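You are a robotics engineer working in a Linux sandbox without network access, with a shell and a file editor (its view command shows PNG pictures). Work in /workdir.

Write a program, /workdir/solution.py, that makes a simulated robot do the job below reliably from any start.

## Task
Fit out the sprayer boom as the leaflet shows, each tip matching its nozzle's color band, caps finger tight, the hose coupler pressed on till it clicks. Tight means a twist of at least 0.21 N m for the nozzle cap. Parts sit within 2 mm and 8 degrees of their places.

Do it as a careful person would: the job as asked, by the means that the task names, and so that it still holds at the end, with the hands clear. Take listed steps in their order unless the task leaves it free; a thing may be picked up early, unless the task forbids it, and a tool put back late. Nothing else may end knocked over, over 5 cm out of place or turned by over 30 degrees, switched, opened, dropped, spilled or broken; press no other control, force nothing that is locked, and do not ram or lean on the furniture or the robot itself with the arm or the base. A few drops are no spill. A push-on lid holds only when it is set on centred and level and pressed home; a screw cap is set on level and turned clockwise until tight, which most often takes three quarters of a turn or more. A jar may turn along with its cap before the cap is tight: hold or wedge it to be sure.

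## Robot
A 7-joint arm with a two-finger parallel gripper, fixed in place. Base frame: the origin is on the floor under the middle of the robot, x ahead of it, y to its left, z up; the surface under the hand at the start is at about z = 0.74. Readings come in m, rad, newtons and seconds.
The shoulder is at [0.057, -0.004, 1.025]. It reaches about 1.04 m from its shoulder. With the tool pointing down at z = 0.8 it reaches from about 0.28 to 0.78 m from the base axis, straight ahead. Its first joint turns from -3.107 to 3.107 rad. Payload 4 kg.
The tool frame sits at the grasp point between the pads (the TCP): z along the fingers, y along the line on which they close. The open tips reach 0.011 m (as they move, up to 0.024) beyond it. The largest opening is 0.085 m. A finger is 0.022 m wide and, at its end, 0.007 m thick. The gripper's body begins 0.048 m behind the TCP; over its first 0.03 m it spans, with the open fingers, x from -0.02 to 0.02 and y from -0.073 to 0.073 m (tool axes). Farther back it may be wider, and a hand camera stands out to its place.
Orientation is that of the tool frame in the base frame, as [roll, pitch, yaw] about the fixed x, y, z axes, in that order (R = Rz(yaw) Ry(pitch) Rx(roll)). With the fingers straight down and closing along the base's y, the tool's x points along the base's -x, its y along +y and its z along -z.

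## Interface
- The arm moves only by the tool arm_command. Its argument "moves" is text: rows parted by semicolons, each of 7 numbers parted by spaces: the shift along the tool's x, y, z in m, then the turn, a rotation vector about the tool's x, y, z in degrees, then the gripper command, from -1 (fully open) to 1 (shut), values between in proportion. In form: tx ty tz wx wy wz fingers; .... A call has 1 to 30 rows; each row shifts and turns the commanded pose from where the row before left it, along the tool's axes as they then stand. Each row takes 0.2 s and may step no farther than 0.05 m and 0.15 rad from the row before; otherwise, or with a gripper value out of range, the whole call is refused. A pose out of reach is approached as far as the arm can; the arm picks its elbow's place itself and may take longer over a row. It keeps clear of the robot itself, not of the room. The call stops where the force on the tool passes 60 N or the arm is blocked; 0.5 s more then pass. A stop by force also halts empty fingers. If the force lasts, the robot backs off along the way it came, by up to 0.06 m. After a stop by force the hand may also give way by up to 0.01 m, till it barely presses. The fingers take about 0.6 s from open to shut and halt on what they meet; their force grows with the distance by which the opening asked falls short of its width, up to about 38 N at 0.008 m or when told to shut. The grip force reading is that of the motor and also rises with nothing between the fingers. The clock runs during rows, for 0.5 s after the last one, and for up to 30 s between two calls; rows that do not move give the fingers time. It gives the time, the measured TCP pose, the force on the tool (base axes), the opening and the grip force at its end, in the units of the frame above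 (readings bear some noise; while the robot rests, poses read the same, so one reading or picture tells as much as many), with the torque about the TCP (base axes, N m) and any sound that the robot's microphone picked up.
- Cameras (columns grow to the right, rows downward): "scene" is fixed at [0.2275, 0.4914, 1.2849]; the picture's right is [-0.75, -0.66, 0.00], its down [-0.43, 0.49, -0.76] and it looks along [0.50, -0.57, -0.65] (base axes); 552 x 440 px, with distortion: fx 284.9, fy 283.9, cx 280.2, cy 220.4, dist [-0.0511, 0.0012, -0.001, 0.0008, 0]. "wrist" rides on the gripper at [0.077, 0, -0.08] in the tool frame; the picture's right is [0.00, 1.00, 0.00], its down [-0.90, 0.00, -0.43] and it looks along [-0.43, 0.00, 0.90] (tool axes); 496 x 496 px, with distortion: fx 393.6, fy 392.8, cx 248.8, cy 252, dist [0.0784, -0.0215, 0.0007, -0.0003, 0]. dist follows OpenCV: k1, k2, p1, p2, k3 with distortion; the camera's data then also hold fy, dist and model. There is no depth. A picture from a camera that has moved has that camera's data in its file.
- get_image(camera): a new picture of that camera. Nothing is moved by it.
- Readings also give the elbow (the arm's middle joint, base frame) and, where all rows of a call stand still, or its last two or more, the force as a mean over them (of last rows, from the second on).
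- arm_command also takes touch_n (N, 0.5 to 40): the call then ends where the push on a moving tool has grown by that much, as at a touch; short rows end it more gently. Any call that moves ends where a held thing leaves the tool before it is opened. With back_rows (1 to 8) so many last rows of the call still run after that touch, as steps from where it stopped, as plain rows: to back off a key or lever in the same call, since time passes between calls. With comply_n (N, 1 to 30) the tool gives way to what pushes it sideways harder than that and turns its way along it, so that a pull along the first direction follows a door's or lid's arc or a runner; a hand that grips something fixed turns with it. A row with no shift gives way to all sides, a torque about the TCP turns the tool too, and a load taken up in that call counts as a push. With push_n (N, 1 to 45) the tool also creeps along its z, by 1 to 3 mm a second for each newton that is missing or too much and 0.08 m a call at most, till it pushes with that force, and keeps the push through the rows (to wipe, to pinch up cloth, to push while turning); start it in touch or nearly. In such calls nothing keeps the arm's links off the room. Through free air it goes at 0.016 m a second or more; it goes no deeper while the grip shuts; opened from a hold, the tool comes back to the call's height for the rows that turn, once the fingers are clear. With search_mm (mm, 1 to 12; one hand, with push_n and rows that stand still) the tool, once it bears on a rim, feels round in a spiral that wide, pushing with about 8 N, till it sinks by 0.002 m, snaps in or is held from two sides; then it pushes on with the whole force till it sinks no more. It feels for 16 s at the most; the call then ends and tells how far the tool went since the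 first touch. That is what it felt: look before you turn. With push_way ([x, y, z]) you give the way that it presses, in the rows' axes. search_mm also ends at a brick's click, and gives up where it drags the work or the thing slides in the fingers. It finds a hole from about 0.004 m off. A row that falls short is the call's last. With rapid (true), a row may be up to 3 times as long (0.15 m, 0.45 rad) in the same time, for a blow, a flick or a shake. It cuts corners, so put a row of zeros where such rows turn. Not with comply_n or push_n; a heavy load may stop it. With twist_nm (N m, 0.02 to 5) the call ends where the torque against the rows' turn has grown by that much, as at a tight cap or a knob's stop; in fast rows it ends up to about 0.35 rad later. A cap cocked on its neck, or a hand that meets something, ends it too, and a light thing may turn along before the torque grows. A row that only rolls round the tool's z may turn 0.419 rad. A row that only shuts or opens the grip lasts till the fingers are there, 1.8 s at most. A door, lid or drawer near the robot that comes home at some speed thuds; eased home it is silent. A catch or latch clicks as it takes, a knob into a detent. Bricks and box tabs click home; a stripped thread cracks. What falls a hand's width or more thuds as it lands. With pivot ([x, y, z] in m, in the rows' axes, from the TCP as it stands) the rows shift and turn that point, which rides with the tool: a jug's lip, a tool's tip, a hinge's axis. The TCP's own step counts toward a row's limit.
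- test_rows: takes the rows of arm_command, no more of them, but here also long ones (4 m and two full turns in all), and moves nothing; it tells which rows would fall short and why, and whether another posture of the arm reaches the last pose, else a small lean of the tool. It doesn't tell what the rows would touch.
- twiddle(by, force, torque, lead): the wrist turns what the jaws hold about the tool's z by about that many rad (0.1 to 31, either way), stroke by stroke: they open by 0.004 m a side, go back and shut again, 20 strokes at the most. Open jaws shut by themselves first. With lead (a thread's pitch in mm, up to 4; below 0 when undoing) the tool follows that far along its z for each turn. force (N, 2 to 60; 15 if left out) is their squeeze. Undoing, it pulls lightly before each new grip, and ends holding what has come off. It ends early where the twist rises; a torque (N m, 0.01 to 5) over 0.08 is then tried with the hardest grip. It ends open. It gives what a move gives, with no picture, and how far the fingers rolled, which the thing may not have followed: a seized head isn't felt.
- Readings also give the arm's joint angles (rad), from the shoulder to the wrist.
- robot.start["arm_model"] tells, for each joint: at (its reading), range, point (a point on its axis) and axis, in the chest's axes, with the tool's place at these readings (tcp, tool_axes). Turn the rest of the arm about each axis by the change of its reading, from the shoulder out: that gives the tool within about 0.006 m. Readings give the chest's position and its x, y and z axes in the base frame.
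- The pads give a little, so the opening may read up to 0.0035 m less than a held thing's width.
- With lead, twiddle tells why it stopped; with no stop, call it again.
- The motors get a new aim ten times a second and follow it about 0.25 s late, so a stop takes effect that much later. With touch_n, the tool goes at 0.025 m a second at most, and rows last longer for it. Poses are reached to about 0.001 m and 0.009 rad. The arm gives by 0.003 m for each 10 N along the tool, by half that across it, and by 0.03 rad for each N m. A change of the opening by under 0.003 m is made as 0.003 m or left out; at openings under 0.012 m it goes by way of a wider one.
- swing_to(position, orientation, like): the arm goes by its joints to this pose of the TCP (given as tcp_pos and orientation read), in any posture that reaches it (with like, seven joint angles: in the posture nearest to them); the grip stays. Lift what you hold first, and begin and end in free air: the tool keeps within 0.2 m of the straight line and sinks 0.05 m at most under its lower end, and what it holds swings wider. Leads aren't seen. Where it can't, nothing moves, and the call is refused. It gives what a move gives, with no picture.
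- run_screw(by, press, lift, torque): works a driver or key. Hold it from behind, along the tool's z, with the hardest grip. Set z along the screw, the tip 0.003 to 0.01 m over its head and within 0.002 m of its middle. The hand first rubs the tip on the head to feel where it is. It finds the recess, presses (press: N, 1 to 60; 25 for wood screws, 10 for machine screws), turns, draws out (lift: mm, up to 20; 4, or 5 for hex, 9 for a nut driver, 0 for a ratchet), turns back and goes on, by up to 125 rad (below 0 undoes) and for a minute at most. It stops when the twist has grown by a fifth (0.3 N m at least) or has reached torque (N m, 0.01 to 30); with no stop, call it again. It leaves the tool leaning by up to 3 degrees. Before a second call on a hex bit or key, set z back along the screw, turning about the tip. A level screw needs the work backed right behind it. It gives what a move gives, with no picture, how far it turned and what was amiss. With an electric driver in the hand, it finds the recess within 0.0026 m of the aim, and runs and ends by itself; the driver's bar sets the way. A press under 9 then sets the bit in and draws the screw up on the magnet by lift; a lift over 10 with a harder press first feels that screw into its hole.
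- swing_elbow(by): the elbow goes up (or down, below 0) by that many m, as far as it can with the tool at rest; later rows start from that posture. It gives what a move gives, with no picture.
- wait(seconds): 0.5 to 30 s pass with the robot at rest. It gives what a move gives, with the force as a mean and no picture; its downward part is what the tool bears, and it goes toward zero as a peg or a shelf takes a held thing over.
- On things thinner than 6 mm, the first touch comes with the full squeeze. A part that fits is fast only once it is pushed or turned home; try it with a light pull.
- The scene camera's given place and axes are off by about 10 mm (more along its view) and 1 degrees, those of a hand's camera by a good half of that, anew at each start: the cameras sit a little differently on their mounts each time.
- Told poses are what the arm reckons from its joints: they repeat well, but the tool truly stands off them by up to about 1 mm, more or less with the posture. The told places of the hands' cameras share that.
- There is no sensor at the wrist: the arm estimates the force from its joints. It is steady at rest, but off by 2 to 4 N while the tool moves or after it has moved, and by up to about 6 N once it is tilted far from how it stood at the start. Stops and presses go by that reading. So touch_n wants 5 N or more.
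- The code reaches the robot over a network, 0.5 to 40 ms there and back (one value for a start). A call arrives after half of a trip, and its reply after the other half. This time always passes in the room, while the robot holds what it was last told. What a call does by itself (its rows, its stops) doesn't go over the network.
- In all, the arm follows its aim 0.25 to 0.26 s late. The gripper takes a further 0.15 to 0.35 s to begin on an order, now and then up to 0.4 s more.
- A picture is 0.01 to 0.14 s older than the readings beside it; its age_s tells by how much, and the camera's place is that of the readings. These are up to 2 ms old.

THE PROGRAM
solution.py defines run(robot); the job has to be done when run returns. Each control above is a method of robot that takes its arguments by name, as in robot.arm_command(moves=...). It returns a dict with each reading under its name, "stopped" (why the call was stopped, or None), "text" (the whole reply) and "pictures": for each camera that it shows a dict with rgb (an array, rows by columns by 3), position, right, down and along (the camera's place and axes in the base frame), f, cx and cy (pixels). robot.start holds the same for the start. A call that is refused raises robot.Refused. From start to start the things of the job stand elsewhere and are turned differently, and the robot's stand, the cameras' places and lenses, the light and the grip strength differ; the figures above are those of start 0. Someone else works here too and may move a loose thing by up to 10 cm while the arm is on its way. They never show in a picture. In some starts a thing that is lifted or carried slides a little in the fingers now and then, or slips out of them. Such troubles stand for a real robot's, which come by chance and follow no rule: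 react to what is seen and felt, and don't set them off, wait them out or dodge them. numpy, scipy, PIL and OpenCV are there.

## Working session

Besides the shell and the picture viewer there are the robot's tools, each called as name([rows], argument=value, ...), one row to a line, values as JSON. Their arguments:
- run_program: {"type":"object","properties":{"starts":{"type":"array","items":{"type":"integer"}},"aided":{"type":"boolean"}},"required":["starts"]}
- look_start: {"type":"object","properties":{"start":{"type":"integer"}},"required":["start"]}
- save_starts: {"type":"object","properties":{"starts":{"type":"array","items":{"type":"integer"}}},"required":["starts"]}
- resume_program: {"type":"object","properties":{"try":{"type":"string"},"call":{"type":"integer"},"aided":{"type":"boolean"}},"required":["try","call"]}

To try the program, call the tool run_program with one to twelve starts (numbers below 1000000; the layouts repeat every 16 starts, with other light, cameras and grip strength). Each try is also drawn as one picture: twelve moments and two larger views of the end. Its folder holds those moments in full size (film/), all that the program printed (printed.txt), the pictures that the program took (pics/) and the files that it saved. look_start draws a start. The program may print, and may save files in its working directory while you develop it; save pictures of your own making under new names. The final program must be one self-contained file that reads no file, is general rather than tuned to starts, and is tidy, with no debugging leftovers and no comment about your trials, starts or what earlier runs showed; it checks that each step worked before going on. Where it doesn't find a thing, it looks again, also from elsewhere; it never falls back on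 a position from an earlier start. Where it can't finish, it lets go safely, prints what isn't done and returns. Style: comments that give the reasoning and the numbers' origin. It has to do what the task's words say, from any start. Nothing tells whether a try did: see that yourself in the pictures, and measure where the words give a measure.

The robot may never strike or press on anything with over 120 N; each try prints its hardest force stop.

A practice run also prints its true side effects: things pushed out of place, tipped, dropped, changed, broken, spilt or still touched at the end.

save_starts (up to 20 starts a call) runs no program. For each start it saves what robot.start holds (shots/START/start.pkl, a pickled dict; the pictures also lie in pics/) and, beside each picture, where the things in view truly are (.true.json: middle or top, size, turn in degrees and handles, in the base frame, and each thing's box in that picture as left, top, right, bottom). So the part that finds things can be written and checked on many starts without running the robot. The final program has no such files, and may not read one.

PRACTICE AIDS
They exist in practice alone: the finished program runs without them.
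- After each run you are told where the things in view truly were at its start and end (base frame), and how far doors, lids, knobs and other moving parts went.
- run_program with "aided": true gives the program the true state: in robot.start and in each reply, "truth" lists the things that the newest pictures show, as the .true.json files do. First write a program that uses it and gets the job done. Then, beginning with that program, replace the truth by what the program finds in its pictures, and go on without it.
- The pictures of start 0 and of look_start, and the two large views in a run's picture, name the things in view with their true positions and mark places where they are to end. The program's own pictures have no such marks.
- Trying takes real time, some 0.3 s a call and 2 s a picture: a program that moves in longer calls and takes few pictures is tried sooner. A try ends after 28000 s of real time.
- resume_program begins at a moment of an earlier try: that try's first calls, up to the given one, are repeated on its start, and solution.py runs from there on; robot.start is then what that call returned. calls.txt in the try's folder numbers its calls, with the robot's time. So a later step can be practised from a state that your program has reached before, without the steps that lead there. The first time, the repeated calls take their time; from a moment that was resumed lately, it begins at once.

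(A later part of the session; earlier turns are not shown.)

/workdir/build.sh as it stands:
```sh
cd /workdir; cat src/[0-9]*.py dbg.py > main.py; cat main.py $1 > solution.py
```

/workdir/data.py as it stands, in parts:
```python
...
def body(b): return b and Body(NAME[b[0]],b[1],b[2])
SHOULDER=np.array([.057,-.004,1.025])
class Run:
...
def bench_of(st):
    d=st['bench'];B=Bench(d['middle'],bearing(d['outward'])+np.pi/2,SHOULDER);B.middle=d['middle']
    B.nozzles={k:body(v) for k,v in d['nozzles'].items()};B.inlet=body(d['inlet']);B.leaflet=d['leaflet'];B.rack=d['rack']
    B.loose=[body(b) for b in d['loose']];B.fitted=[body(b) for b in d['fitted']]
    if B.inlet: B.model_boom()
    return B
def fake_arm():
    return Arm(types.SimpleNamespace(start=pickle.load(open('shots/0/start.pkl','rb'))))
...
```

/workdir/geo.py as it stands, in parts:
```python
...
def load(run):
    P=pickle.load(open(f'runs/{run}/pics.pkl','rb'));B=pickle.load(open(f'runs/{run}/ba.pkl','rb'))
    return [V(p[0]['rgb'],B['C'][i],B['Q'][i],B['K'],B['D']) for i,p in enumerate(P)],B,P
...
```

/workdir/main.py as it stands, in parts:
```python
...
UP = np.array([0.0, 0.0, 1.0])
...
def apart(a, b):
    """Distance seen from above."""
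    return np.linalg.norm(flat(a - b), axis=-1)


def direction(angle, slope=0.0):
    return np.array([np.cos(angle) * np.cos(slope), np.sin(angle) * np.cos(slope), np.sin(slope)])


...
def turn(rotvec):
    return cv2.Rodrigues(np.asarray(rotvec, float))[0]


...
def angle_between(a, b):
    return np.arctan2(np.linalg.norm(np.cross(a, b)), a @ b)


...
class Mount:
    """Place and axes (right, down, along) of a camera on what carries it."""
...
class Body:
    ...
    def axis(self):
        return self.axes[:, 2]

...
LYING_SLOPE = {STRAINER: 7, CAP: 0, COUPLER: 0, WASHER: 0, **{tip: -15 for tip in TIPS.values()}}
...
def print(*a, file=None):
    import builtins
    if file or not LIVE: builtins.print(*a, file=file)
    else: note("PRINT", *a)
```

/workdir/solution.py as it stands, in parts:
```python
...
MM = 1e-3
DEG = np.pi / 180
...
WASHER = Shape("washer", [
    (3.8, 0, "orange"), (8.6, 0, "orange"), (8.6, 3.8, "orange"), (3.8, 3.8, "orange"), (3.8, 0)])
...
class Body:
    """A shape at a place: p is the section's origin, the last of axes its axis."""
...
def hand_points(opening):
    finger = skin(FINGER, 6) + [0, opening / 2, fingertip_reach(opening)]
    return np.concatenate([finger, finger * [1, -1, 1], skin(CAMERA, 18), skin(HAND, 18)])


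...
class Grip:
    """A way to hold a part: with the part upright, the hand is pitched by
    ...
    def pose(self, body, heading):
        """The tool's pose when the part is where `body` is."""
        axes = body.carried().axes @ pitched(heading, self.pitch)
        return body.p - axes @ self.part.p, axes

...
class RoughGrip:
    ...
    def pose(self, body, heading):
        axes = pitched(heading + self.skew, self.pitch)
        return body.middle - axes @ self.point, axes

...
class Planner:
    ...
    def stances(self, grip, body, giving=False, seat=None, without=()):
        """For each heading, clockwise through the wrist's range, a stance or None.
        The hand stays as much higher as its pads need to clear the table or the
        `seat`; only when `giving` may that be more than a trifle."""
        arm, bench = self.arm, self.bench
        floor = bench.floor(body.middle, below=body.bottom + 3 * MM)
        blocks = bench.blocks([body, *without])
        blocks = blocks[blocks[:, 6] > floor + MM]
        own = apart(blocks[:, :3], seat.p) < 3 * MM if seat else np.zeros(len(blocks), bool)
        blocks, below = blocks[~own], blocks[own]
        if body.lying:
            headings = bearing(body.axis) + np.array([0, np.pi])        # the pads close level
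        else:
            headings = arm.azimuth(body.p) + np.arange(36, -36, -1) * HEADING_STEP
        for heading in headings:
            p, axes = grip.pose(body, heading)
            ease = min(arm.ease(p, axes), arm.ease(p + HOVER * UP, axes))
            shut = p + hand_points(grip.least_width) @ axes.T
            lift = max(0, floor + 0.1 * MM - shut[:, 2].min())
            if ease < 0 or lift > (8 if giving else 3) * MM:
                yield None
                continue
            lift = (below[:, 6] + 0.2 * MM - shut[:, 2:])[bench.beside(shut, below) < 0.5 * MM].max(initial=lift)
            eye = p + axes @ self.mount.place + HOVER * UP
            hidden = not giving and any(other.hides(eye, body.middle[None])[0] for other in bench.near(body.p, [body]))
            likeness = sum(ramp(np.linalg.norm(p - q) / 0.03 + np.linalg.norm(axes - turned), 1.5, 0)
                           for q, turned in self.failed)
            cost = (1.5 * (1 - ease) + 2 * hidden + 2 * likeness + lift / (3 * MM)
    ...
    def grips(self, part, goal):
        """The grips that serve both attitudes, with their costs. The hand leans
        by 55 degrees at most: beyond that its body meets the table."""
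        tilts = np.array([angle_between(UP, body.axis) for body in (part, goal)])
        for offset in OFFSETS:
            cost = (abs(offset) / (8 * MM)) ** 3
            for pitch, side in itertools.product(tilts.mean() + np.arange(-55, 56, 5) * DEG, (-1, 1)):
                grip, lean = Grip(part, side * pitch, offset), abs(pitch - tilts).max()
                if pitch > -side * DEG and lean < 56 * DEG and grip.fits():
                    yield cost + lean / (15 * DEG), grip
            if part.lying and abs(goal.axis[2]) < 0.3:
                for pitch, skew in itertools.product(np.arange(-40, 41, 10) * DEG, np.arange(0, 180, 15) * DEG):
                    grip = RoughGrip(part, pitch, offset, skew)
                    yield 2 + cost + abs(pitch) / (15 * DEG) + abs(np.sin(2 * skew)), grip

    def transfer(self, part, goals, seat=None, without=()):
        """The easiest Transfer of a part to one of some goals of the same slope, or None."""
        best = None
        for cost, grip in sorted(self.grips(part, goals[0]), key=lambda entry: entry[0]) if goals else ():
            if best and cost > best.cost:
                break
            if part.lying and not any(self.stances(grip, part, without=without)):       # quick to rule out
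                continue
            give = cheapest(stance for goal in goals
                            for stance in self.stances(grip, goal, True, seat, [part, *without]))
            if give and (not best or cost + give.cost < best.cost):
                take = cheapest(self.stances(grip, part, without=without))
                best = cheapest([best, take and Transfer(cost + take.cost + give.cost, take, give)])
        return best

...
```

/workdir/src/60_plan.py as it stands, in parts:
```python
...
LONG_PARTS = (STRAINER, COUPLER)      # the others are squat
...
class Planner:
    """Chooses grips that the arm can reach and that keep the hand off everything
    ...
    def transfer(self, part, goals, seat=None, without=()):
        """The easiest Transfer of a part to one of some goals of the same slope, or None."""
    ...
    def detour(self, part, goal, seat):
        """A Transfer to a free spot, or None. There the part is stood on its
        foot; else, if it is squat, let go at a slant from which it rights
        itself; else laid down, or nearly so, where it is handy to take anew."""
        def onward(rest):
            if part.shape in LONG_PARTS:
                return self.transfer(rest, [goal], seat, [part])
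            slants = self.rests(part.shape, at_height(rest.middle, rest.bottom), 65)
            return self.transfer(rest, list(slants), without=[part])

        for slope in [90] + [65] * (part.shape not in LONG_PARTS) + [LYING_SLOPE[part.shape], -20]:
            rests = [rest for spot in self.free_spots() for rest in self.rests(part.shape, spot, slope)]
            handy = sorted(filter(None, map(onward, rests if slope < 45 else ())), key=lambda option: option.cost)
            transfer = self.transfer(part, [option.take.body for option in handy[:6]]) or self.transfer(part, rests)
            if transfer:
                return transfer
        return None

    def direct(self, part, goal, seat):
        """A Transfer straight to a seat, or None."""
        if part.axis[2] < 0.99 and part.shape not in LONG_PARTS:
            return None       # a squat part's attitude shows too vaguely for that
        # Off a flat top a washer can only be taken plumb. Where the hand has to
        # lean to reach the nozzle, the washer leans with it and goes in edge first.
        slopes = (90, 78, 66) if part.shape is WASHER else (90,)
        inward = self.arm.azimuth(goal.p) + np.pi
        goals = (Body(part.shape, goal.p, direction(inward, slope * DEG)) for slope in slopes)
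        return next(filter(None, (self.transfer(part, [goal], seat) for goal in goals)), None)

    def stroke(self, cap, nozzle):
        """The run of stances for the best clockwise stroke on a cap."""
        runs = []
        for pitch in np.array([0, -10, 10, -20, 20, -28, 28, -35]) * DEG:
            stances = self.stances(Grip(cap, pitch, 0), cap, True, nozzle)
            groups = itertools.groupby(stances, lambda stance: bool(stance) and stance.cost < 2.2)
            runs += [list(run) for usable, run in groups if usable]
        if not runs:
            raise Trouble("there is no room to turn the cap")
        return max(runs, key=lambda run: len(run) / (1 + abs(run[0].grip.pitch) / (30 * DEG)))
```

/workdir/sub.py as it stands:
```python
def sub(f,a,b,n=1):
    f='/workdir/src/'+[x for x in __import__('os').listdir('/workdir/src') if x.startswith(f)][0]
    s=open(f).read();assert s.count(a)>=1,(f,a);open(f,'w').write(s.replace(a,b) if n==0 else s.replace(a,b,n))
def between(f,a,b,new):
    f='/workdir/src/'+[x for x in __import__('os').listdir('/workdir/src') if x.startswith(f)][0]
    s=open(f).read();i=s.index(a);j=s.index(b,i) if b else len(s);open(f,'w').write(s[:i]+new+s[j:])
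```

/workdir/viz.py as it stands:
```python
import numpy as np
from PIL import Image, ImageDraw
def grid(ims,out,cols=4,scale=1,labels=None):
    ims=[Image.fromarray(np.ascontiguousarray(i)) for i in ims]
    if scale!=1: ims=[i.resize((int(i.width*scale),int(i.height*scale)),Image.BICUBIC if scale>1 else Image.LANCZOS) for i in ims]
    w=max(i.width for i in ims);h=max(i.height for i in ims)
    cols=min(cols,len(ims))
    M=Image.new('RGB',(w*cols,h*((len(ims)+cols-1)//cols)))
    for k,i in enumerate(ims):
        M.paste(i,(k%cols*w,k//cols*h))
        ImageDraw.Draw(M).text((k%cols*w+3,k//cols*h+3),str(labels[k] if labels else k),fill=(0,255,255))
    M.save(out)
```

```bash
cd /workdir && cat src/50_bench*; sed -n 1,141p src/35_solids.py
```

```text
# ------------------------------------------------------------------- bench

# The boom and the rack as measured in pictures; heights are above the table.
NOZZLE_SPACING = 0.19
RIM_HEIGHT, INLET_HEIGHT = 88 * MM, 74.7 * MM
PLATE_HALF, RACK_HALF = (0.24, 0.035), (0.125, 0.024)
PLATE_HEIGHT, RACK_HEIGHT, PEG_HEIGHT = 8 * MM, 18 * MM, 27 * MM
PEGS = np.array([-0.10, -0.06, -0.02])      # along the rack; its three holes mirror them
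PIPE = Shape("pipe", [(0, -232, "steel"), (11, -232, "steel"), (11, 232, "steel"), (0, 232)])
BLOCK = Shape("block", [(0, 15, "black"), (18, 15, "black"), (18, 48, "black"), (0, 48)])
# The leaflet's stand: half its width, its height and how far it leans back.
LEAFLET_HALF, LEAFLET_HEIGHT, LEAFLET_LEAN = 0.21, 0.265, 0.135

# Patches of paint by which a shape is sighted: paint, radius and height in mm.
MARKS = {STRAINER: [("white", 8, 31), ("grey", 7, 16)], WASHER: [("orange", 9, 2)], CAP: [("black", 16, 8)],
         COUPLER: [("green", 15, 16), ("brass", 6, 41)], **{TIPS[colour]: [(colour, 8, 6)] for colour in COLOURS}}
# A lying part rests on its widest and its farthest edge, so its axis climbs by these degrees.
LYING_SLOPE = {STRAINER: 7, CAP: 0, COUPLER: 0, WASHER: 0, **{tip: -15 for tip in TIPS.values()}}
STOCK = {**{tip: 1 for tip in TIPS.values()}, WASHER: 3, CAP: 3, COUPLER: 1, STRAINER: 3}
GREEN_PLATE = 0.3         # the plate scores about 0.5, since the pipe hides the rest of it
GOOD_FIT, SURE_FIT = 0.55, 0.75       # a real part fits with about 0.9, a look-alike seldom with 0.5


def sightings(paint, radius, views, masks, grid):
    """Where the views agree on a round patch of a paint, best first. `grid` is
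    a level grid that is tried at several heights."""
    step = apart(grid[0, 0], grid[0, 1])
    spans = apart(table_grid(np.zeros(3), [int(2 * radius / step) * step] * 2, step, 0), np.zeros(3))
    disc, ring = spans < radius, (spans > 1.3 * radius) & (spans < 2 * radius)
    heights, scores = np.array([6, 15, 24, 32, 40]) * MM, []
    for height in heights:
        total, count = np.zeros(grid.shape[:2], np.float32), np.full(grid.shape[:2], 0.5, np.float32)
        for view, mask in zip(views, masks):
            pixels = view.project(grid + height * UP)
            seen = view.shows(pixels, mask)
            total[seen] += np.minimum(view.sample(pixels[seen], view.likeness(paint)), 1)
            count += seen
        scores.append(cv2.filter2D(total / count, -1, disc / disc.sum() - ring / ring.sum()))
    score, level = np.max(scores, axis=0), np.argmax(scores, axis=0)
    peaks = (score == ndimage.maximum_filter(score, len(disc) // 2 + 2)) & (score > 0.1)
    spots = grid[peaks] + np.outer(heights[level[peaks]], UP)
    return spots[np.argsort(-score[peaks])]


def block(centre, top, half=(0, 0), heading=0.0, radius=0.0):
    """An obstacle: a rectangle widened by a radius, solid from its top down."""
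    return [*centre[:2], heading, *half, radius, top]


class Bench:
    """What is known of the things on the table."""

    def __init__(self, middle, heading, shoulder):
        across = direction(heading + np.pi / 2)
        self.middle, self.outward = at_height(middle, TABLE_Z), across * np.sign(across @ (middle - shoulder))
        self.nozzles, self.inlet, self.leaflet, self.rack = {}, None, None, None
        self.hiders = []      # parts of the boom that may stand before a loose part
        self.loose = []
        self.fitted = []
        self.masks = weakref.WeakKeyDictionary()

    @property
    def table(self):
        return self.middle[2]

    @property
    def heading(self):
        return bearing(self.outward) + np.pi / 2

    def at(self, along, behind=0.0, height=0.0):
        return self.middle + along * direction(self.heading) + behind * self.outward + height * UP

    def grid(self):
        return table_grid(self.at(0, -0.08), (0.54, 0.3), 3 * MM, self.table, self.heading)

    def find_boom(self, views):
        """Finds the three nozzles near their likely places, tells their bands'
        colours, and finds the inlet, which stands midway between two of them."""
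        tries = {}
        for place, colour in itertools.product((-1, 0, 1), COLOURS):
            body = Body(NOZZLES[colour], self.at(place * NOZZLE_SPACING, 0, RIM_HEIGHT))
            near = [view for view in views if view.in_frame(view.project(body.p))]
            score = seek(body, near, 12 * MM, 1.5 * MM, heights=np.arange(-6, 7, 3) * MM)
            tries[place, colour] = score * painted(body, near), body
        order = max(itertools.permutations(COLOURS),
                    key=lambda order: sum(tries[key][0] for key in zip((-1, 0, 1), order)))
        note("boom", np.array([score for score, _ in tries.values()]))
        self.nozzles = {colour: tries[place, colour][1] for place, colour in zip((-1, 0, 1), order)}
        first, middle, last = (nozzle.p for nozzle in self.nozzles.values())
        self.inlet = max((Body(INLET, (middle + end) / 2 + (INLET_HEIGHT - RIM_HEIGHT) * UP) for end in (first, last)),
                         key=lambda body: painted(body, views))
        return self.settle_boom(views)

    def settle_boom(self, views):
        """Fits nozzles, inlet and the hand's camera together."""
        seats = [*self.nozzles.values(), self.inlet]
        quality = fit(seats, views, [3, 3, 3, 0, 0, 0], mount=views[0].mount)
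        ends = sorted((nozzle.p for nozzle in self.nozzles.values()), key=lambda p: p @ direction(self.heading))
        self.middle = np.mean(ends, axis=0) - RIM_HEIGHT * UP
        self.outward = unit(np.cross(ends[2] - ends[0], UP))
        self.model_boom()
        off = max(np.linalg.norm(p - self.at(k * NOZZLE_SPACING, 0, RIM_HEIGHT)) for k, p in zip((-1, 0, 1), ends))
        return quality > GOOD_FIT and off < 3 * MM

    def model_boom(self):
        seats = [*self.nozzles.values(), self.inlet]
        self.hiders = [*seats, Body(PIPE, self.at(0, 0, 30.5 * MM), direction(self.heading)),
                       *(Body(BLOCK, at_height(seat.p, self.table)) for seat in seats),
                       *(Body(BLOCK, self.at(along)) for along in (-0.142, 0.142))]

    def find_leaflet(self, views):
        """Looks for the foot of its page: a line with white above it and none before or beside it."""
        side = np.linspace(-LEAFLET_HALF + 0.01, LEAFLET_HALF - 0.01, 21)
        page = [(u, rise * LEAFLET_LEAN, rise * LEAFLET_HEIGHT) for u in side for rise in (0.03, 0.15)]
        around = ([(u, -gap, 0) for u in side for gap in (0.008, 0.03)]
                  + [(u * (LEAFLET_HALF + 0.015), rise * LEAFLET_LEAN, rise * LEAFLET_HEIGHT)
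                     for u in (-1, 1) for rise in (0.03, 0.07, 0.11, 0.15)])
        signs = np.repeat([1, -1], [len(page), len(around)])
        feet = table_grid(self.at(0, 0.14), (0.25, 0.1), 8 * MM, self.table, self.heading)[:, ::2].reshape(-1, 3)
        best = 0.5
        for heading in self.heading + np.pi + np.arange(-30, 31, 2) * DEG:
            points = feet[:, None] + np.array(page + around) @ turn(UP * heading).T
            votes, count = np.zeros(points.shape[:2]), np.full(points.shape[:2], 0.1)
            for view in views:
                pixels = view.project(points)
                seen = view.shows(pixels)
                votes += seen * np.sign(view.sample(pixels, view.likeness("white")) - 0.4)
                count += seen
            score = (votes / count * signs).mean(axis=1)
            if score.max() > best:
                best, self.leaflet = score.max(), (feet[score.argmax()], heading)
        note("leaflet", best)

    def by_leaflet(self, p):
        """Whether p is at the page, whose edges and drawings look a little like parts."""
        if not self.leaflet:
            return False
        foot, heading = self.leaflet
        along, behind, _ = (p - foot) @ turn(UP * heading)
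        return abs(along) < LEAFLET_HALF + 20 * MM and behind > -20 * MM

    def find_rack(self, views):
        """Places the rack by a washer on its peg and the three dark holes."""
        pegged = [part.p for part in self.loose if self.on_peg(part)]
        best = 0.0
        for heading, peg in itertools.product(np.arange(0, 360, 1.5) * DEG, PEGS if pegged else ()):
            way, across = direction(heading), direction(heading + np.pi / 2)
            centre = at_height(pegged[0] - peg * way, self.table + RACK_HEIGHT)
            if all(apart(centre + np.outer(PEGS, way), p).min() < 3 * MM for p in pegged):
                points = centre - np.outer(PEGS, way) + np.outer([0, -11 * MM, 11 * MM], across)[:, None]
                depth, count = np.zeros(3), np.full(3, 0.1)
                for view in views:
                    dark, seen = view.sample(view.project(points), view.likeness("black")), view.sees(points[0])
                    depth, count = depth + seen * (dark[0] - dark[1:].max(axis=0)), count + seen
                if np.median(depth / count) > best:
                    best, self.rack = np.median(depth / count), (centre, heading)

    def mask(self, view):
        """Where a view shows fingers, boom or leaflet, whose paints are also those of parts."""
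        if view not in self.masks:
            ends = view.far_points.reshape(-1, 3)
            blocked = np.any([body.hides(view.eye, ends) for body in self.hiders], axis=0)
            if self.leaflet:
                foot, heading = self.leaflet
                page = [LEAFLET_HALF * direction(heading),
                        LEAFLET_LEAN * direction(heading + np.pi / 2) + LEAFLET_HEIGHT * UP]
                u, v, w = np.linalg.solve(np.stack([*page, foot - view.eye], axis=1), (ends - view.eye).T)
                blocked |= (abs(u) < w) & (v > 0) & (v < w)
            self.masks[view] = view.finger_mask + blocked.reshape(view.finger_mask.shape)
        return self.masks[view]

    def floor(self, p, below=np.inf):
        """Height of the top at p: table, plate or rack."""
        blocks = np.array(self.floors())
        return max([self.table, *blocks[(self.beside(p[None], blocks)[0] < 0) & (blocks[:, 6] < below), 6]])

    def supports(self, shape, p):
        """The heights on which a part at about p may rest; the rack is light and may have shifted."""
        floors = {self.floor(p + 7 * MM * direction(k * np.pi / 2)) for k in range(4)}
        return floors | ({self.table + PEG_HEIGHT} if shape is WASHER else set())

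    def on_peg(self, part):
        return part.shape is WASHER and abs(part.p[2] - self.table - PEG_HEIGHT) < 5 * MM

    def floors(self):
        plate = [block(self.middle, self.table + PLATE_HEIGHT, PLATE_HALF, self.heading)]
        return plate + ([block(self.rack[0], self.table + RACK_HEIGHT, RACK_HALF, self.rack[1])] if self.rack else [])

    def blocks(self, without=()):
        """All obstacles; the sizes are those measured in pictures."""
        blocks = self.floors() + [block(self.middle, self.table + top * MM, (0.232, half * MM), self.heading)
                                  for half, top in ((11, 36), (9.5, 38.5), (7.5, 41.5))]        # the round pipe
        for side in (-1, 1):
            blocks += [block(self.at(side * 0.142), self.table + 51 * MM, (0.015, 0.021), self.heading),    # clamp
                       block(self.at(side * 0.224), self.table + 43 * MM, (0.009, 0.013), self.heading),    # end plug
                       block(self.at(side * 0.228), self.table + 12 * MM, (0.004, 0.029), self.heading)]    # bolts
        for seat in [*self.nozzles.values(), self.inlet] if self.inlet else []:
            blocks += [block(seat.p, self.table + 47 * MM, (0.015, 0.0175), self.heading),     # saddle
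                       block(seat.p, seat.p[2], radius=seat.shape.radius)]
        if not self.inlet:
            blocks.append(block(self.middle, self.table + RIM_HEIGHT, (0.25, 0.05), self.heading))
        if self.rack:
            pegs = self.rack[0] + np.outer(PEGS, direction(self.rack[1]))
            blocks += [block(peg, self.table + 32 * MM, radius=6 * MM) for peg in pegs
                       if all(apart(peg, part.p) > 5 * MM for part in without)]
        # Till the leaflet is found it may stand anywhere behind the plate.
        foot, heading = self.leaflet or (self.at(0, PLATE_HALF[1]), self.heading + np.pi)
        half = LEAFLET_HALF + (0.02 if self.leaflet else 0.3)
        for rise in np.arange(8) / 8:
            centre = foot + (rise * LEAFLET_LEAN + 0.095) * direction(heading + np.pi / 2)
            blocks.append(block(centre, self.table + (rise + 1 / 8) * LEAFLET_HEIGHT, (half, 0.1), heading))
        for part in self.loose + self.fitted:
            if part not in without:
                radius, half, upright = part.shape.radius, part.shape.height / 2, abs(part.axis[2]) > 0.8
                blocks.append(block(part.middle, part.middle[2] + half, radius=radius) if upright else
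                              block(part.middle, part.middle[2] + radius, (half, radius), bearing(part.axis)))
        return np.array(blocks)

    @staticmethod
    def beside(points, blocks):
        """How far each point lies outside each block, seen from above."""
        x, y, heading, length, width, radius, _ = blocks.T
        dx, dy = points[:, :1] - x, points[:, 1:2] - y
        along = abs(dx * np.cos(heading) + dy * np.sin(heading)) - length
        across = abs(dy * np.cos(heading) - dx * np.sin(heading)) - width
        return np.where((along > 0) & (across > 0), np.hypot(along, across), np.maximum(along, across)) - radius

    def clearance(self, points, blocks):
        """The least gap between points and blocks, counted up to 30 mm."""
        least = 30 * MM
        for first in range(0, len(points), 200):
            some = points[first:first + 200]
            centre = some.mean(axis=0)
            near = blocks[(self.beside(centre[None], blocks)[0] < apart(some, centre).max() + least)
                          & (blocks[:, 6] > some[:, 2].min() - least)]
            least = np.maximum(self.beside(some, near), some[:, 2:] - near[:, 6]).min(initial=least)
        return least

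    def near(self, p, without=()):
        """The bodies that may hide something at p."""
        return [body for body in self.hiders + self.loose + self.fitted if body not in without
                and (abs((p - body.p) @ self.outward) if body.shape is PIPE else apart(body.p, p)) < 0.08]

    def identify(self, shape, height, spot, views, axes):
        """The best of several attitudes for a part whose point at `height` was
        sighted at `spot`, with the quality of its fit."""
        others = self.near(spot)
        views = [view for view in views if view.sees(spot[None])[0]
                 and not any(body.hides(view.eye, spot[None])[0] for body in others)]
        views = sorted(views, key=lambda view: np.linalg.norm(view.eye - spot))[:4]
        if len(views) < 2:
            return 0.0, None
        tries = []
        for axis, floor in itertools.product(axes, self.supports(shape, spot)):
            body = Body(shape, spot - height * axis, axis)
            body.p[2] += floor - body.bottom
            tries.append((seek(body, views[:3], 7.5 * MM, 1.5 * MM), body))
        tries.sort(key=lambda entry: -entry[0])
        best = (0.0, None)
        for score, body in tries[:3]:
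            if score > max(0.3, 0.85 * tries[0][0]):
                spread = [3, 3, 2] + [8 * body.lying] * 3
                quality = fit([body], views, spread, others=others, reaches=(3, 2, 1.5)) * painted(body, views, others)
                best = max(best, (quality, body), key=lambda entry: entry[0])
        quality, body = best
        if body and shape is CAP and len(axes) > 1:
            # The open end shows more faintly than the top, by about 0.1.
            ways = [Body(HOLLOW_CAP, body.p, body.axis), Body(HOLLOW_CAP, body.at(CAP.height), -body.axis)]
            way = max(ways, key=lambda way: seek(way, views, 0) - 0.05 * way.axis[2])
            body = Body(CAP, way.p, way.axis)
        return quality, body

    def find(self, shape, count, views, grid, slopes, most_spots=12):
        """Adds parts of a shape on the grid to the loose ones, and returns whether
        `count` are known then. Their axes may climb by any of `slopes` degrees."""
        axes = [direction(yaw, slope) for slope in np.array(slopes) * DEG if slope >= 0 or shape is not WASHER
                for yaw in np.linspace(0, 2 * np.pi, int(23 * np.cos(slope)) + 1, endpoint=False)]
        masks = [self.mask(view) for view in views]

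        def wanted(p):
            return (len(self.parts(shape)) < count
                    and all(apart(part.middle, p) > part.shape.radius + 3 * MM for part in self.loose))

        doubtful = []
        for paint, radius, height in MARKS[shape]:
            spots = filter(wanted, sightings(paint, radius * MM, views, masks, grid))
            for spot in itertools.islice(spots, most_spots):
                quality, body = self.identify(shape, height * MM, spot, views, axes)
                note("find", shape.name, spot, quality, body and body.axis)
                if quality > SURE_FIT:
                    self.loose.append(self.rested(body))
                elif quality > GOOD_FIT and not self.by_leaflet(body.middle):
                    doubtful.append((quality, body))
        for _, body in sorted(doubtful, key=lambda entry: -entry[0]):
            if wanted(body.middle):
                self.loose.append(self.rested(body))
        if shape is WASHER and not self.rack:
            self.find_rack(views)
        return len(self.parts(shape)) >= count

    def rested(self, body):
        """The body without the small errors of its fit: at the slope and the
        height at which such a part rests, where it is near them."""
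        axis = -body.axis if body.shape is WASHER and body.axis[2] < 0 else body.axis      # both faces are alike
        slope = np.pi / 2 - angle_between(UP, axis)
        for usual in np.array([90, -90, LYING_SLOPE[body.shape]]) * DEG:
            slope = usual if abs(slope - usual) < 11 * DEG else slope
        axis = direction(bearing(axis), slope)
        rested = Body(body.shape, body.middle - axis * body.shape.height / 2, axis)
        gap = min((floor - rested.bottom for floor in self.supports(body.shape, body.middle)), key=abs)
        rested.p[2] += gap if abs(gap) < 3 * MM else 0
        return rested

    def parts(self, shape):
        return [part for part in self.loose if part.shape is shape]

    def fitted_on(self, seat):
        return [part for part in self.fitted if apart(part.p, seat.p) < 0.01]


# ------------------------------------------------------------------ shapes

class Shape:
    """A solid of revolution. Its section runs as (radius, height, paint of the
    next face) in mm from the foot outward, up and back in."""

    def __init__(self, name, section):
        self.name = name
        self.section = np.array([corner[:2] for corner in section], float) * MM
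        self.paints = np.array([corner[2] for corner in section[:-1]] + [""])
        self.radius, self.height = self.section.max(axis=0)


def tip_shape(colour):
    return Shape(f"{colour} tip", [
        (0, 0, colour), (8.8, 0, colour), (8.8, 2.3, colour), (6, 2.3, colour), (6, 13, colour),
        (4.3, 16.2, colour), (2.15, 16.2, "steel"), (0, 16.2)])


def nozzle_shape(colour):
    return Shape(f"{colour} nozzle", [
        (0, -37.1, colour), (12.65, -37.1, colour), (12.65, -23.45, colour), (12.1, -23.45, "black"),
        (12.1, 0, "black"), (10.3, 0, "black"), (9.5, -1, "black"), (9.5, -8, "black"), (7, -8, "black"),
        (7, -36, "black"), (0, -36)])


# All sections were measured in close pictures taken from many sides.
COLOURS = ("red", "yellow", "blue")
TIPS = {colour: tip_shape(colour) for colour in COLOURS}
# Between the fingers, lit only from the wood, blue looks black.
SHADED = {TIPS["blue"]: tip_shape("black")}
NOZZLES = {colour: nozzle_shape(colour) for colour in COLOURS}
STRAINER = Shape("strainer", [
    (0, 0, "steel"), (4.3, 0, "steel"), (5.2, 1.5, "steel"), (5.2, 30, "white"), (8.65, 30, "white"),
    (8.65, 32, "white"), (3.4, 32, "black"), (0, 32)])
WASHER = Shape("washer", [
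    (3.8, 0, "orange"), (8.6, 0, "orange"), (8.6, 3.8, "orange"), (3.8, 3.8, "orange"), (3.8, 0)])
CAP = Shape("cap", [(0, 0, "black"), (16.8, 0, "black"), (16.8, 16, "black"), (0, 16)])
# Its holes are black on black and show too faintly to place it by, but they tell which way up it is.
HOLLOW_CAP = Shape("cap", [
    (13, 0, "white"), (16.8, 0, "white"), (16.8, 16, "white"), (6.4, 16, "steel"), (6.4, 13, "steel"),
    (13, 13, "steel"), (13, 0)])
COUPLER = Shape("coupler", [
    (0, 20, "green"), (8.5, 20, "green"), (8.5, 2, "green"), (10.5, 0, "green"), (15.7, 0, "green"),
    (15.7, 27, "green"), (10.6, 32.8, "green"), (5.7, 32.8, "brass"), (5.7, 49.8, "brass"), (0, 49.8)])
INLET = Shape("inlet", [
    (0, -8.5, "black"), (7.9, -8.5, "black"), (7.9, -6.5, "brass"), (7.9, -3.6, "brass"), (6.2, 0, "brass"),
    (4.4, 0, "black"), (0, 0)])


class Body:
    """A shape at a place: p is the section's origin, the last of axes its axis."""

    def __init__(self, shape, p, axis=UP):
        self.shape, self.p = shape, np.array(p, float)
        self.axes = turn(angle_between(UP, axis) * direction(bearing(axis) + np.pi / 2))

    @property
    def axis(self):
        return self.axes[:, 2]

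    def at(self, height):
        return self.p + height * self.axis

    @property
    def middle(self):
        return self.at(self.shape.height / 2)

    @property
    def lying(self):
        return abs(self.axis[2]) < np.cos(10 * DEG)

    @property
    def bottom(self):
        return self.p[2] + (self.shape.section @ [-np.hypot(*self.axis[:2]), self.axis[2]]).min()

    def carried(self, p=np.zeros(3), axes=np.eye(3)):
        """A copy, taken from the axes of a tool at this pose to the base frame."""
        return Body(self.shape, p + axes @ self.p, axes @ self.axis)

    def squash(self, way, share):
        """Makes the body narrower along a unit vector."""
        self.axes = self.axes - (1 - share) * np.outer(way, way @ self.axes)

    def local(self, vectors):
        return vectors @ np.linalg.inv(self.axes).T

    def hit(self, eye, points):
        """Where lines of sight first meet the body, as a share of the way to
        the points (infinite for a miss), and the paint there."""
        origin, rays = self.local(eye - self.p), self.local(points - eye) + 1e-9
        (r, z), (dr, dz) = self.shape.section[:-1].T, np.diff(self.shape.section, axis=0).T
        # A share s along a face's section is met at t0 + s * dt; the radii
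        # of ray and face agree at the roots of a quadratic in s.
        t0, dt = (z - origin[2]) / rays[:, 2:], dz / rays[:, 2:]
        x, y = origin[0] + t0 * rays[:, :1], origin[1] + t0 * rays[:, 1:2]
        dx, dy = dt * rays[:, :1], dt * rays[:, 1:2]
        a, b, c = dx * dx + dy * dy - dr * dr, x * dx + y * dy - r * dr, x * x + y * y - r * r
        with np.errstate(invalid="ignore", divide="ignore"):
            s = (np.multiply.outer([-1, 1], np.sqrt(b * b - a * c)) - b) / a
        t = np.where((s >= 0) & (s <= 1), t0 + s * dt, np.inf).min(axis=0)
        first = t.min(axis=1)
        return first, self.shape.paints[np.where(np.isfinite(first), t.argmin(axis=1), -1)]

    def hides(self, eye, points):
        return (1 - self.hit(eye, points)[0]) * np.linalg.norm(points - eye, axis=1) > 0.7 * MM

    def outline(self, eye, others=()):
        """The visible borders of its paints in body axes: points, tangents and
        the paint that ends there."""
        origin = self.local(eye - self.p)
        section = self.shape.section
        points, tangents = [], []
        for r, z in np.unique(section[section[:, 0] > 0], axis=0):
            angles = np.linspace(0, 2 * np.pi, int(r / MM * 4), endpoint=False)
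            ring = np.c_[np.cos(angles), np.sin(angles), 0 * angles]
            points.append(r * ring + z * UP)
            tangents.append(np.cross(UP, ring))
        for (r, z), (dr, dz) in zip(section, np.diff(section, axis=0)):
            # Sight grazes a cone where it is tangent to the cone's circle at the eye's height.
            cosine = (r + (origin[2] - z) * dr / dz) / np.hypot(*origin[:2]) if dz > 0 else 1
            for side in (-1, 1) if abs(cosine) < 1 else ():
                out = direction(bearing(origin) + side * np.arccos(cosine))
                count = int(dz / (1.5 * MM)) + 1
                s = (np.arange(count)[:, None] + 0.5) / count
                points.append((r + s * dr) * out + (z + s * dz) * UP)
                tangents.append(np.tile(unit(dr * out + dz * UP), (count, 1)))
        points, tangents = np.concatenate(points), np.concatenate(tangents)
        world = self.p + points @ self.axes.T
        aside = 0.15 * MM * unit(np.cross(tangents @ self.axes.T, world - eye))
        inner, outer = (self.hit(eye, world + side * aside)[1] for side in (-1, 1))
        seen = inner != outer
        for body in (self, *others):
            seen &= ~body.hides(eye, world)
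        # Between two paints the more telling one is watched.
        rank = {"": 0, "steel": 1, "white": 2, "black": 3}
        flip = np.array([rank.get(a, 4) < rank.get(b, 4) for a, b in zip(inner, outer)])
        tangents[flip] *= -1
        return points[seen], tangents[seen], np.where(flip, outer, inner)[seen]
```

```bash
cd /workdir && cat > t53.py <<'E'
from data import *
for n,idx in (('079_start801',(26,27,28,48,49)),('079_start815',(48,49,50))):
    r=Run(n)
    for i in idx:
        if i<len(r.kept): k=r.kept[i];print(n,i,k['p']*1000,k['who'][:2],round(k['t'],1), k['bench']['middle'][2])
E
python t53.py; grep -vE "arm_command$|get_image$" runs/079_start801/calls.txt | head
```

```text
079_start801 26 [  90.2 -566.6  816.6] ['take', 'run'] 188.9 0.7392197842076724
079_start801 27 [  48.  -487.4  867.7] ['truth', 'run'] 201.9 0.7392197842076724
079_start801 28 [  58.8 -488.4  813.7] ['take', 'run'] 219.1 0.7392197842076724
079_start801 48 [  50.7 -493.8  815.5] ['take', 'run'] 523.1 0.7392197842076724
079_start801 49 [  91.  -574.6  865.8] ['truth', 'run'] 535.0 0.7392197842076724
079_start815 48 [491.  152.3 816.2] ['take', 'run'] 520.4 0.7398319541092033
079_start815 49 [531.2 -28.4 867.7] ['truth', 'run'] 534.1 0.7398319541092033
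3 10.0 s swing_to
245 462.8 s swing_to
```

```bash
cd /workdir; awk '$2>=201.8 && $2<220' runs/079_start801/calls.txt | tr '\n' '|'; echo; awk '$2>=534.9 && $2<552' runs/079_start801/calls.txt | tr '\n' '|'; echo;  awk '$2>=534.0 && $2<552' runs/079_start815/calls.txt | tr '\n' '|'; echo; awk '$2>=170 && $2<189' runs/079_start801/calls.txt | tr '\n' '|'; ls runs/079_start801
```

```text
98 201.9 s arm_command|99 201.9 s get_image|100 204.1 s arm_command|101 205.2 s arm_command|102 206.7 s arm_command|103 207.6 s arm_command|104 208.5 s arm_command|105 209.8 s arm_command|106 211.6 s arm_command|107 218.3 s arm_command|108 219.1 s arm_command|109 219.1 s get_image|
285 535.0 s arm_command|286 535.0 s get_image|287 537.2 s arm_command|288 538.3 s arm_command|289 539.8 s arm_command|290 541.6 s arm_command|291 543.1 s arm_command|292 544.4 s arm_command|293 546.1 s arm_command|
291 534.1 s arm_command|292 534.1 s get_image|293 536.3 s arm_command|294 537.4 s arm_command|295 539.0 s arm_command|296 539.9 s arm_command|297 540.8 s arm_command|298 542.1 s arm_command|299 543.9 s arm_command|
81 171.4 s arm_command|82 173.6 s arm_command|83 173.6 s get_image|84 175.7 s arm_command|85 176.8 s arm_command|86 178.7 s arm_command|87 180.1 s arm_command|88 181.1 s arm_command|89 182.4 s arm_command|90 184.1 s arm_command|91 188.9 s arm_command|calls.txt
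film
film.png
kept.pkl
log.txt
pics
printed.txt
solution.py
```

```bash
cd /workdir && cp fallback_067.py solution.py && python - <<'E'
from sub import *
# planner
sub('60','''        The hand stays as much higher as its pads need to clear the table or the
        `seat`; only when `giving` may that be more than a trifle."""
        arm, bench = self.arm, self.bench
''','''        The hand stays as much higher as its pads need to clear the table or the
        `seat`. In taking, that leaves less of the pads on the part; a washer
        gives way to them, so their corners are enough."""
        arm, bench = self.arm, self.bench
        most_lift = (8 if giving else 3 if body.shape is WASHER and not body.lying else 1) * MM
''')
sub('60','lift > (8 if giving else 3) * MM','lift > most_lift')
sub('60','np.arange(-40, 41, 10) * DEG','np.arange(-55, 56, 11) * DEG')
E
cat > t54.py <<'E'
from data import *
W=pickle.load(open('W.pkl','rb'));print(len(W))
w=Body(WASHER,np.array([.5,0,.74]))
for off in (0,5,7.5,9.3):
    o=[]
    for pitch in (0,5,10,15,20,30,45,55):
        g=Grip(w,pitch*DEG,off*MM);p,ax=g.pose(w,0);o.append(round((.7401-(p+hand_points(g.width)@ax.T)[:,2].min())/MM,1))
    print(off,*o)
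E
python t54.py
```

```text
74
0 0.7 1.6 2.6 3.5 4.3 5.9 30.9 56.1
5 0.7 1.2 1.7 2.2 2.6 3.4 27.3 52.0
7.5 0.7 1.0 1.3 1.5 1.7 2.1 25.6 50.0
9.3 0.7 0.8 1.0 1.1 1.1 1.2 24.3 48.5
```

```bash
cd /workdir && grep -n "most_lift\|-55, 56, 11" src/60_plan.py && python - <<'E'
from sub import *
sub('60','8 if giving else 3 if','8 if giving else 2.4 if')
between('60','        # Off a flat top a washer can only','\n    def stroke','''        return self.transfer(part, [goal], seat)
''')
sub('60','''        for slope in [90] + [65] * (part.shape not in LONG_PARTS) + [LYING_SLOPE[part.shape], -20]:
''','''        righting = [] if part.shape in LONG_PARTS else [65, 30] if part.shape is WASHER else [65]
        for slope in [90, *righting, LYING_SLOPE[part.shape], -20]:
''')
sub('60','rests if slope < 45 else ()','rests if slope < 20 else ()')
E
cat > t55.py <<'E'
from data import *
from multiprocessing import Pool
W=pickle.load(open('W.pkl','rb'))
def one(j):
    n,s=W[j];B=bench_of(s);w=B.loose[-1];m=Mount(*s['mount'][:2]);P=Planner(fake_arm(),B,m)
    t=time.time();res=[]
    for seat in B.nozzles.values():
        goal=Body(WASHER,seat.p);d=P.direct(w,goal,seat);res.append(d)
    det=None if all(res) else P.detour(w,goal,seat)
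    d=w.middle-B.middle;lf=((w.middle-B.leaflet[0])@turn(UP*B.leaflet[1]))[:2] if B.leaflet else np.zeros(2)
    tag='D' if all(res) else f'det{round(np.arcsin(min(1,det.give.body.axis[2]))/DEG)}' if det else 'NONE'
    return j,tag,f"{j} {n[:3]}/{n[9:]} {[int(x/MM) for x in (d@direction(B.heading),d@B.outward,d[2])]} t{int(angle_between(UP,w.axis)/DEG)} r{int(apart(w.p,SHOULDER)/MM)} lf{int(lf[1]/MM) if abs(lf[0])<.23 else '-'} {time.time()-t:.0f}s"
idx=[int(a) for a in sys.argv[1:]] or range(len(W))
with Pool(2) as p: R=p.map(one,idx,1)
print(collections.Counter(r[1] for r in R))
for r in R:
    if r[1] in('NONE','det0','det-20') or len(R)<20: print(r[1],r[2])
E
OMP_NUM_THREADS=1 timeout 570 python t55.py
```

```text
134:        most_lift = (8 if giving else 3 if body.shape is WASHER and not body.lying else 1) * MM
149:            if ease < 0 or lift > most_lift:
181:                for pitch, skew in itertools.product(np.arange(-55, 56, 11) * DEG, np.arange(0, 180, 15) * DEG):
```

```bash
cd /workdir && cat > t56.py <<'E'
from data import *
import cProfile,pstats
W=pickle.load(open('W.pkl','rb'))
for j in range(0,74):
    n,s=W[j];B=bench_of(s);w=B.loose[-1];m=Mount(*s['mount'][:2]);P=Planner(fake_arm(),B,m)
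    if w.lying: continue
    t=time.time();seat=B.nozzles['red'];d=P.direct(w,Body(WASHER,seat.p),seat);print(j,'ok' if d else 'NO',round(time.time()-t),end=' | ',flush=True)
E
OMP_NUM_THREADS=1 OPENBLAS_NUM_THREADS=1 timeout 200 python t56.py; uptime
```

```text
0 ok 6 | 1 ok 7 | 3 ok 9 | 5 NO 0 | 6 ok 8 | 9 ok 8 | 10 ok 6 | 11 ok 14 | 13 NO 19 | 14 ok 8 | 16 ok 9 | 17 ok 9 | 19 ok 7 | 20 ok 10 | 22 ok 9 | 23 ok 10 | 24 ok 8 | 25 ok 0 | 26 ok 5 | 27 ok 2 | 28 ok 5 | 29 ok 6 | 32 ok 2 | 33 ok 3 | 34 ok 13 | 35 ok 6 | 36 ok 7 | 37 ok 0 |  09:27:33 up 1 day,  4:08,  0 users,  load average: 0.99, 1.20, 0.97
```

```bash
cd /workdir && python - <<'E'
from sub import *
sub('60','''            if ease < 0 or lift > most_lift:
''','''            if lift > most_lift and not body.lying:       # it is the same at every heading
                return
            if lift > most_lift or ease < 0:
''')
sub('60','''            if part.lying and not any(self.stances(grip, part, without=without)):       # quick to rule out''','''            if not any(self.stances(grip, part, without=without)):       # quick to rule out''')
E
sh build.sh; cp fallback_067.py solution.py
(OMP_NUM_THREADS=1 OPENBLAS_NUM_THREADS=1 timeout 1500 python t55.py > t55.out 2>&1 &) ; sed -n 1,200p src/30_view.py | head -160
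```

```text
# ---------------------------------------------------------------- pictures

class Mount:
    """Place and axes (right, down, along) of a camera on what carries it."""

    def __init__(self, place, axes):
        self.place, self.axes = np.array(place, float), np.array(axes, float)
        self.gains = np.full(3, 1 / 255)

    @classmethod
    def told(cls, picture, p=np.zeros(3), axes=np.eye(3)):
        camera = np.stack([picture["right"], picture["down"], picture["along"]], axis=1)
        return cls(axes.T @ (picture["position"] - p), turn(rotvec(axes.T @ camera)))


class View:
    """A picture with its camera. For the hand's camera p, axes and opening
    are those of the tool when it was taken."""

    def __init__(self, picture, mount, p=np.zeros(3), axes=np.eye(3), opening=None):
        self.rgb = np.asarray(picture["rgb"], np.float32)
        self.focal = np.array([picture["f"], picture.get("fy", picture["f"])])
        self.middle = np.array([picture["cx"], picture["cy"]])
        self.dist = np.array(picture.get("dist", np.zeros(5)), float)
        self.mount, self.p, self.axes, self.opening = mount, p, axes, opening
        self.likenesses = {}

    @property
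    def eye(self):
        return self.p + self.axes @ self.mount.place

    def project(self, points):
        q = (points - self.eye) @ (self.axes @ self.mount.axes)
        depth = np.maximum(q[..., 2], 1e-6)
        x, y = q[..., 0] / depth, q[..., 1] / depth
        k1, k2, p1, p2, k3 = self.dist
        # Beyond the picture's corners the lens polynomial would fold back.
        x, y = np.clip(x, -2, 2), np.clip(y, -2, 2)
        r2 = np.minimum(x * x + y * y, 2.5)
        gain = 1 + r2 * (k1 + r2 * (k2 + r2 * k3))
        bent = np.stack([x * gain + 2 * p1 * x * y + p2 * (r2 + 2 * x * x),
                         y * gain + 2 * p2 * x * y + p1 * (r2 + 2 * y * y)], axis=-1)
        return bent * self.focal + self.middle

    def camera_rays(self, pixels):
        bent = ((pixels - self.middle) / self.focal).reshape(-1, 1, 2)
        xy = cv2.undistortPoints(bent, np.eye(3), self.dist)[:, 0]
        return unit(np.c_[xy, np.ones(len(xy))])

    def sample(self, pixels, image=None, how=cv2.INTER_LINEAR):
        image = self.rgb if image is None else image
        row = pixels.astype(np.float32).reshape(1, -1, 2)
        # OpenCV takes rows of at most 32767 points.
        values = [cv2.remap(image, row[:, k:k + 30000], None, how, borderMode=cv2.BORDER_REPLICATE)[0]
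                  for k in range(0, row.shape[1], 30000)]
        return np.concatenate(values or [[]]).reshape(pixels.shape[:-1] + image.shape[2:])

    def likeness(self, paint):
        """For each pixel, from 0 to 1, how much it looks like a paint. Ratios of
        channels hardly change in shadow; each ramp runs from beyond the value
        of the wood and the other paints to just short of the paint's own."""
        if paint not in self.likenesses:
            r, g, b = np.moveaxis(cv2.GaussianBlur(self.rgb, (0, 0), 0.7) * self.mount.gains + 0.01, -1, 0)
            grey = (r + g + b) / 3
            plain = ramp(np.minimum(np.minimum(r, g), b) / np.maximum(np.maximum(r, g), b), 0.7, 0.88)
            # Gloss adds white, which leaves the hue: 0 for red, 0.15 for the washers, 0.55 for wood.
            hue = (g - b) / np.maximum(r - b, 0.01)
            reddish = ramp((g + 0.02) / r, 0.85, 0.7)
            self.likenesses[paint] = {
                "red": lambda: reddish * ramp(hue, 0.3, 0.1),
                "orange": lambda: reddish * ramp(hue, 0.45, 0.25) * ramp(g / r, 0.28, 0.37),
                "yellow": lambda: ramp(b / np.minimum(r, g), 0.65, 0.35),
                "brass": lambda: ramp(b / np.minimum(r, g), 0.7, 0.4),
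                "blue": lambda: ramp(r / b, 1.0, 0.5) * ramp(g / b, 1.1, 0.9),
                "green": lambda: ramp(np.maximum(r, b) / g, 1.0, 0.7),
                "black": lambda: ramp(np.log(grey), np.log(0.6), np.log(0.04)) * 2,
                "white": lambda: plain * ramp(grey, 0.1, 0.6),
                "grey": lambda: plain * ramp(grey, 0.05, 0.15),
            }[paint]().astype(np.float32)
        return self.likenesses[paint]

    def in_frame(self, pixels, border=4):
        size = np.array(self.rgb.shape[1::-1])
        return np.all((pixels >= border) & (pixels < size - border), axis=-1)

    def behind_fingers(self, points):
        """Whether a finger (pad, backing or knuckle, as boxes) hides the points."""
        hidden = np.zeros(points.shape[:-1], bool)
        if self.opening is None:
            return hidden
        sight = (points - self.p) @ self.axes - self.mount.place + 1e-9
        corner = np.array([0, self.opening / 2, fingertip_reach(self.opening)])
        for box, side in itertools.product(FINGER_BOXES, ([1, 1, 1], [1, -1, 1])):
            a, b = (((corner + end) * side - self.mount.place) / sight for end in box)
            enter, leave = np.minimum(a, b).max(axis=-1), np.maximum(a, b).min(axis=-1)
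            hidden |= (enter < leave) & (enter < 1) & (leave > 0)
        return hidden

    def far_points(self):
        """A point 1 m away for every fourth pixel."""
        pixels = np.mgrid[0:self.rgb.shape[1]:4, 0:self.rgb.shape[0]:4].T
        rays = self.camera_rays(pixels.reshape(-1, 2)) @ (self.axes @ self.mount.axes).T
        return self.eye + rays.reshape(*pixels.shape[:2], 3)

    def finger_mask(self):
        return self.behind_fingers(self.far_points).astype(np.float32)

    def shows(self, pixels, mask=None):
        """Whether pixels lie in the picture and outside a mask over far_points."""
        return self.in_frame(pixels) & (self.sample(pixels / 4, self.finger_mask if mask is None else mask) < 0.3)

    def sees(self, points):
        return self.in_frame(self.project(points)) & ~self.behind_fingers(points)


# Opposite corners in tool axes from the middle of a pad's tip edge, measured
# in the hand's pictures, with 0.5 mm to spare for blur.
FINGER_BOXES = np.array([[[-11.5, -0.5, -40], [11.5, 7.2, 0.3]],
                         [[-12, 6, -40], [12, 14, -7]],
                         [[-16, 0, -70], [16, 45, -33]]]) * MM


def table_grid(centre, half, step, z, heading=0.0):
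    """A level grid of points; its columns run along `heading`."""
    u = np.arange(-half[0], half[0] + step / 2, step)
    v = np.arange(-half[1], half[1] + step / 2, step)
    return (at_height(centre, z) + u[None, :, None] * direction(heading)
            + v[:, None, None] * direction(heading + np.pi / 2))


def spot_plate(views, around, span, step, headings):
    """The boom's green plate within `span` of a place: how much greener it is
    than its surroundings (0 to 1), its middle and its heading."""
    grid = table_grid(around, [span + 0.28] * 2, step, TABLE_Z + PLATE_HEIGHT)
    total, count = np.zeros(grid.shape[:2], np.float32), np.full(grid.shape[:2], 0.01, np.float32)
    for view in views:
        r, g, b = np.moveaxis(np.log(cv2.GaussianBlur(view.rgb, (0, 0), 0.7) + 12), -1, 0)
        seen = view.sees(grid)
        total += seen * view.sample(view.project(grid), ramp(np.minimum(g - r + 0.05, g - b), 0, 0.12))
        count += seen
    offsets = table_grid(np.zeros(3), [int(0.28 / step) * step] * 2, step, 0)
    best = (0.0, around, 0.0)
    for heading in headings:
        outside = np.maximum(abs(offsets @ direction(heading)) - PLATE_HALF[0],
                             abs(offsets @ direction(heading + np.pi / 2)) - PLATE_HALF[1])
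        plate, rim = outside < 0, (outside >= 0) & (outside < 0.035)
        score = cv2.filter2D(total / count, -1, plate / plate.sum() - rim / rim.sum()) * (apart(grid, around) < span)
        cell = np.unravel_index(score.argmax(), score.shape)
        if score[cell] > best[0]:
            best = (score[cell], grid[cell], heading)
    return best
```

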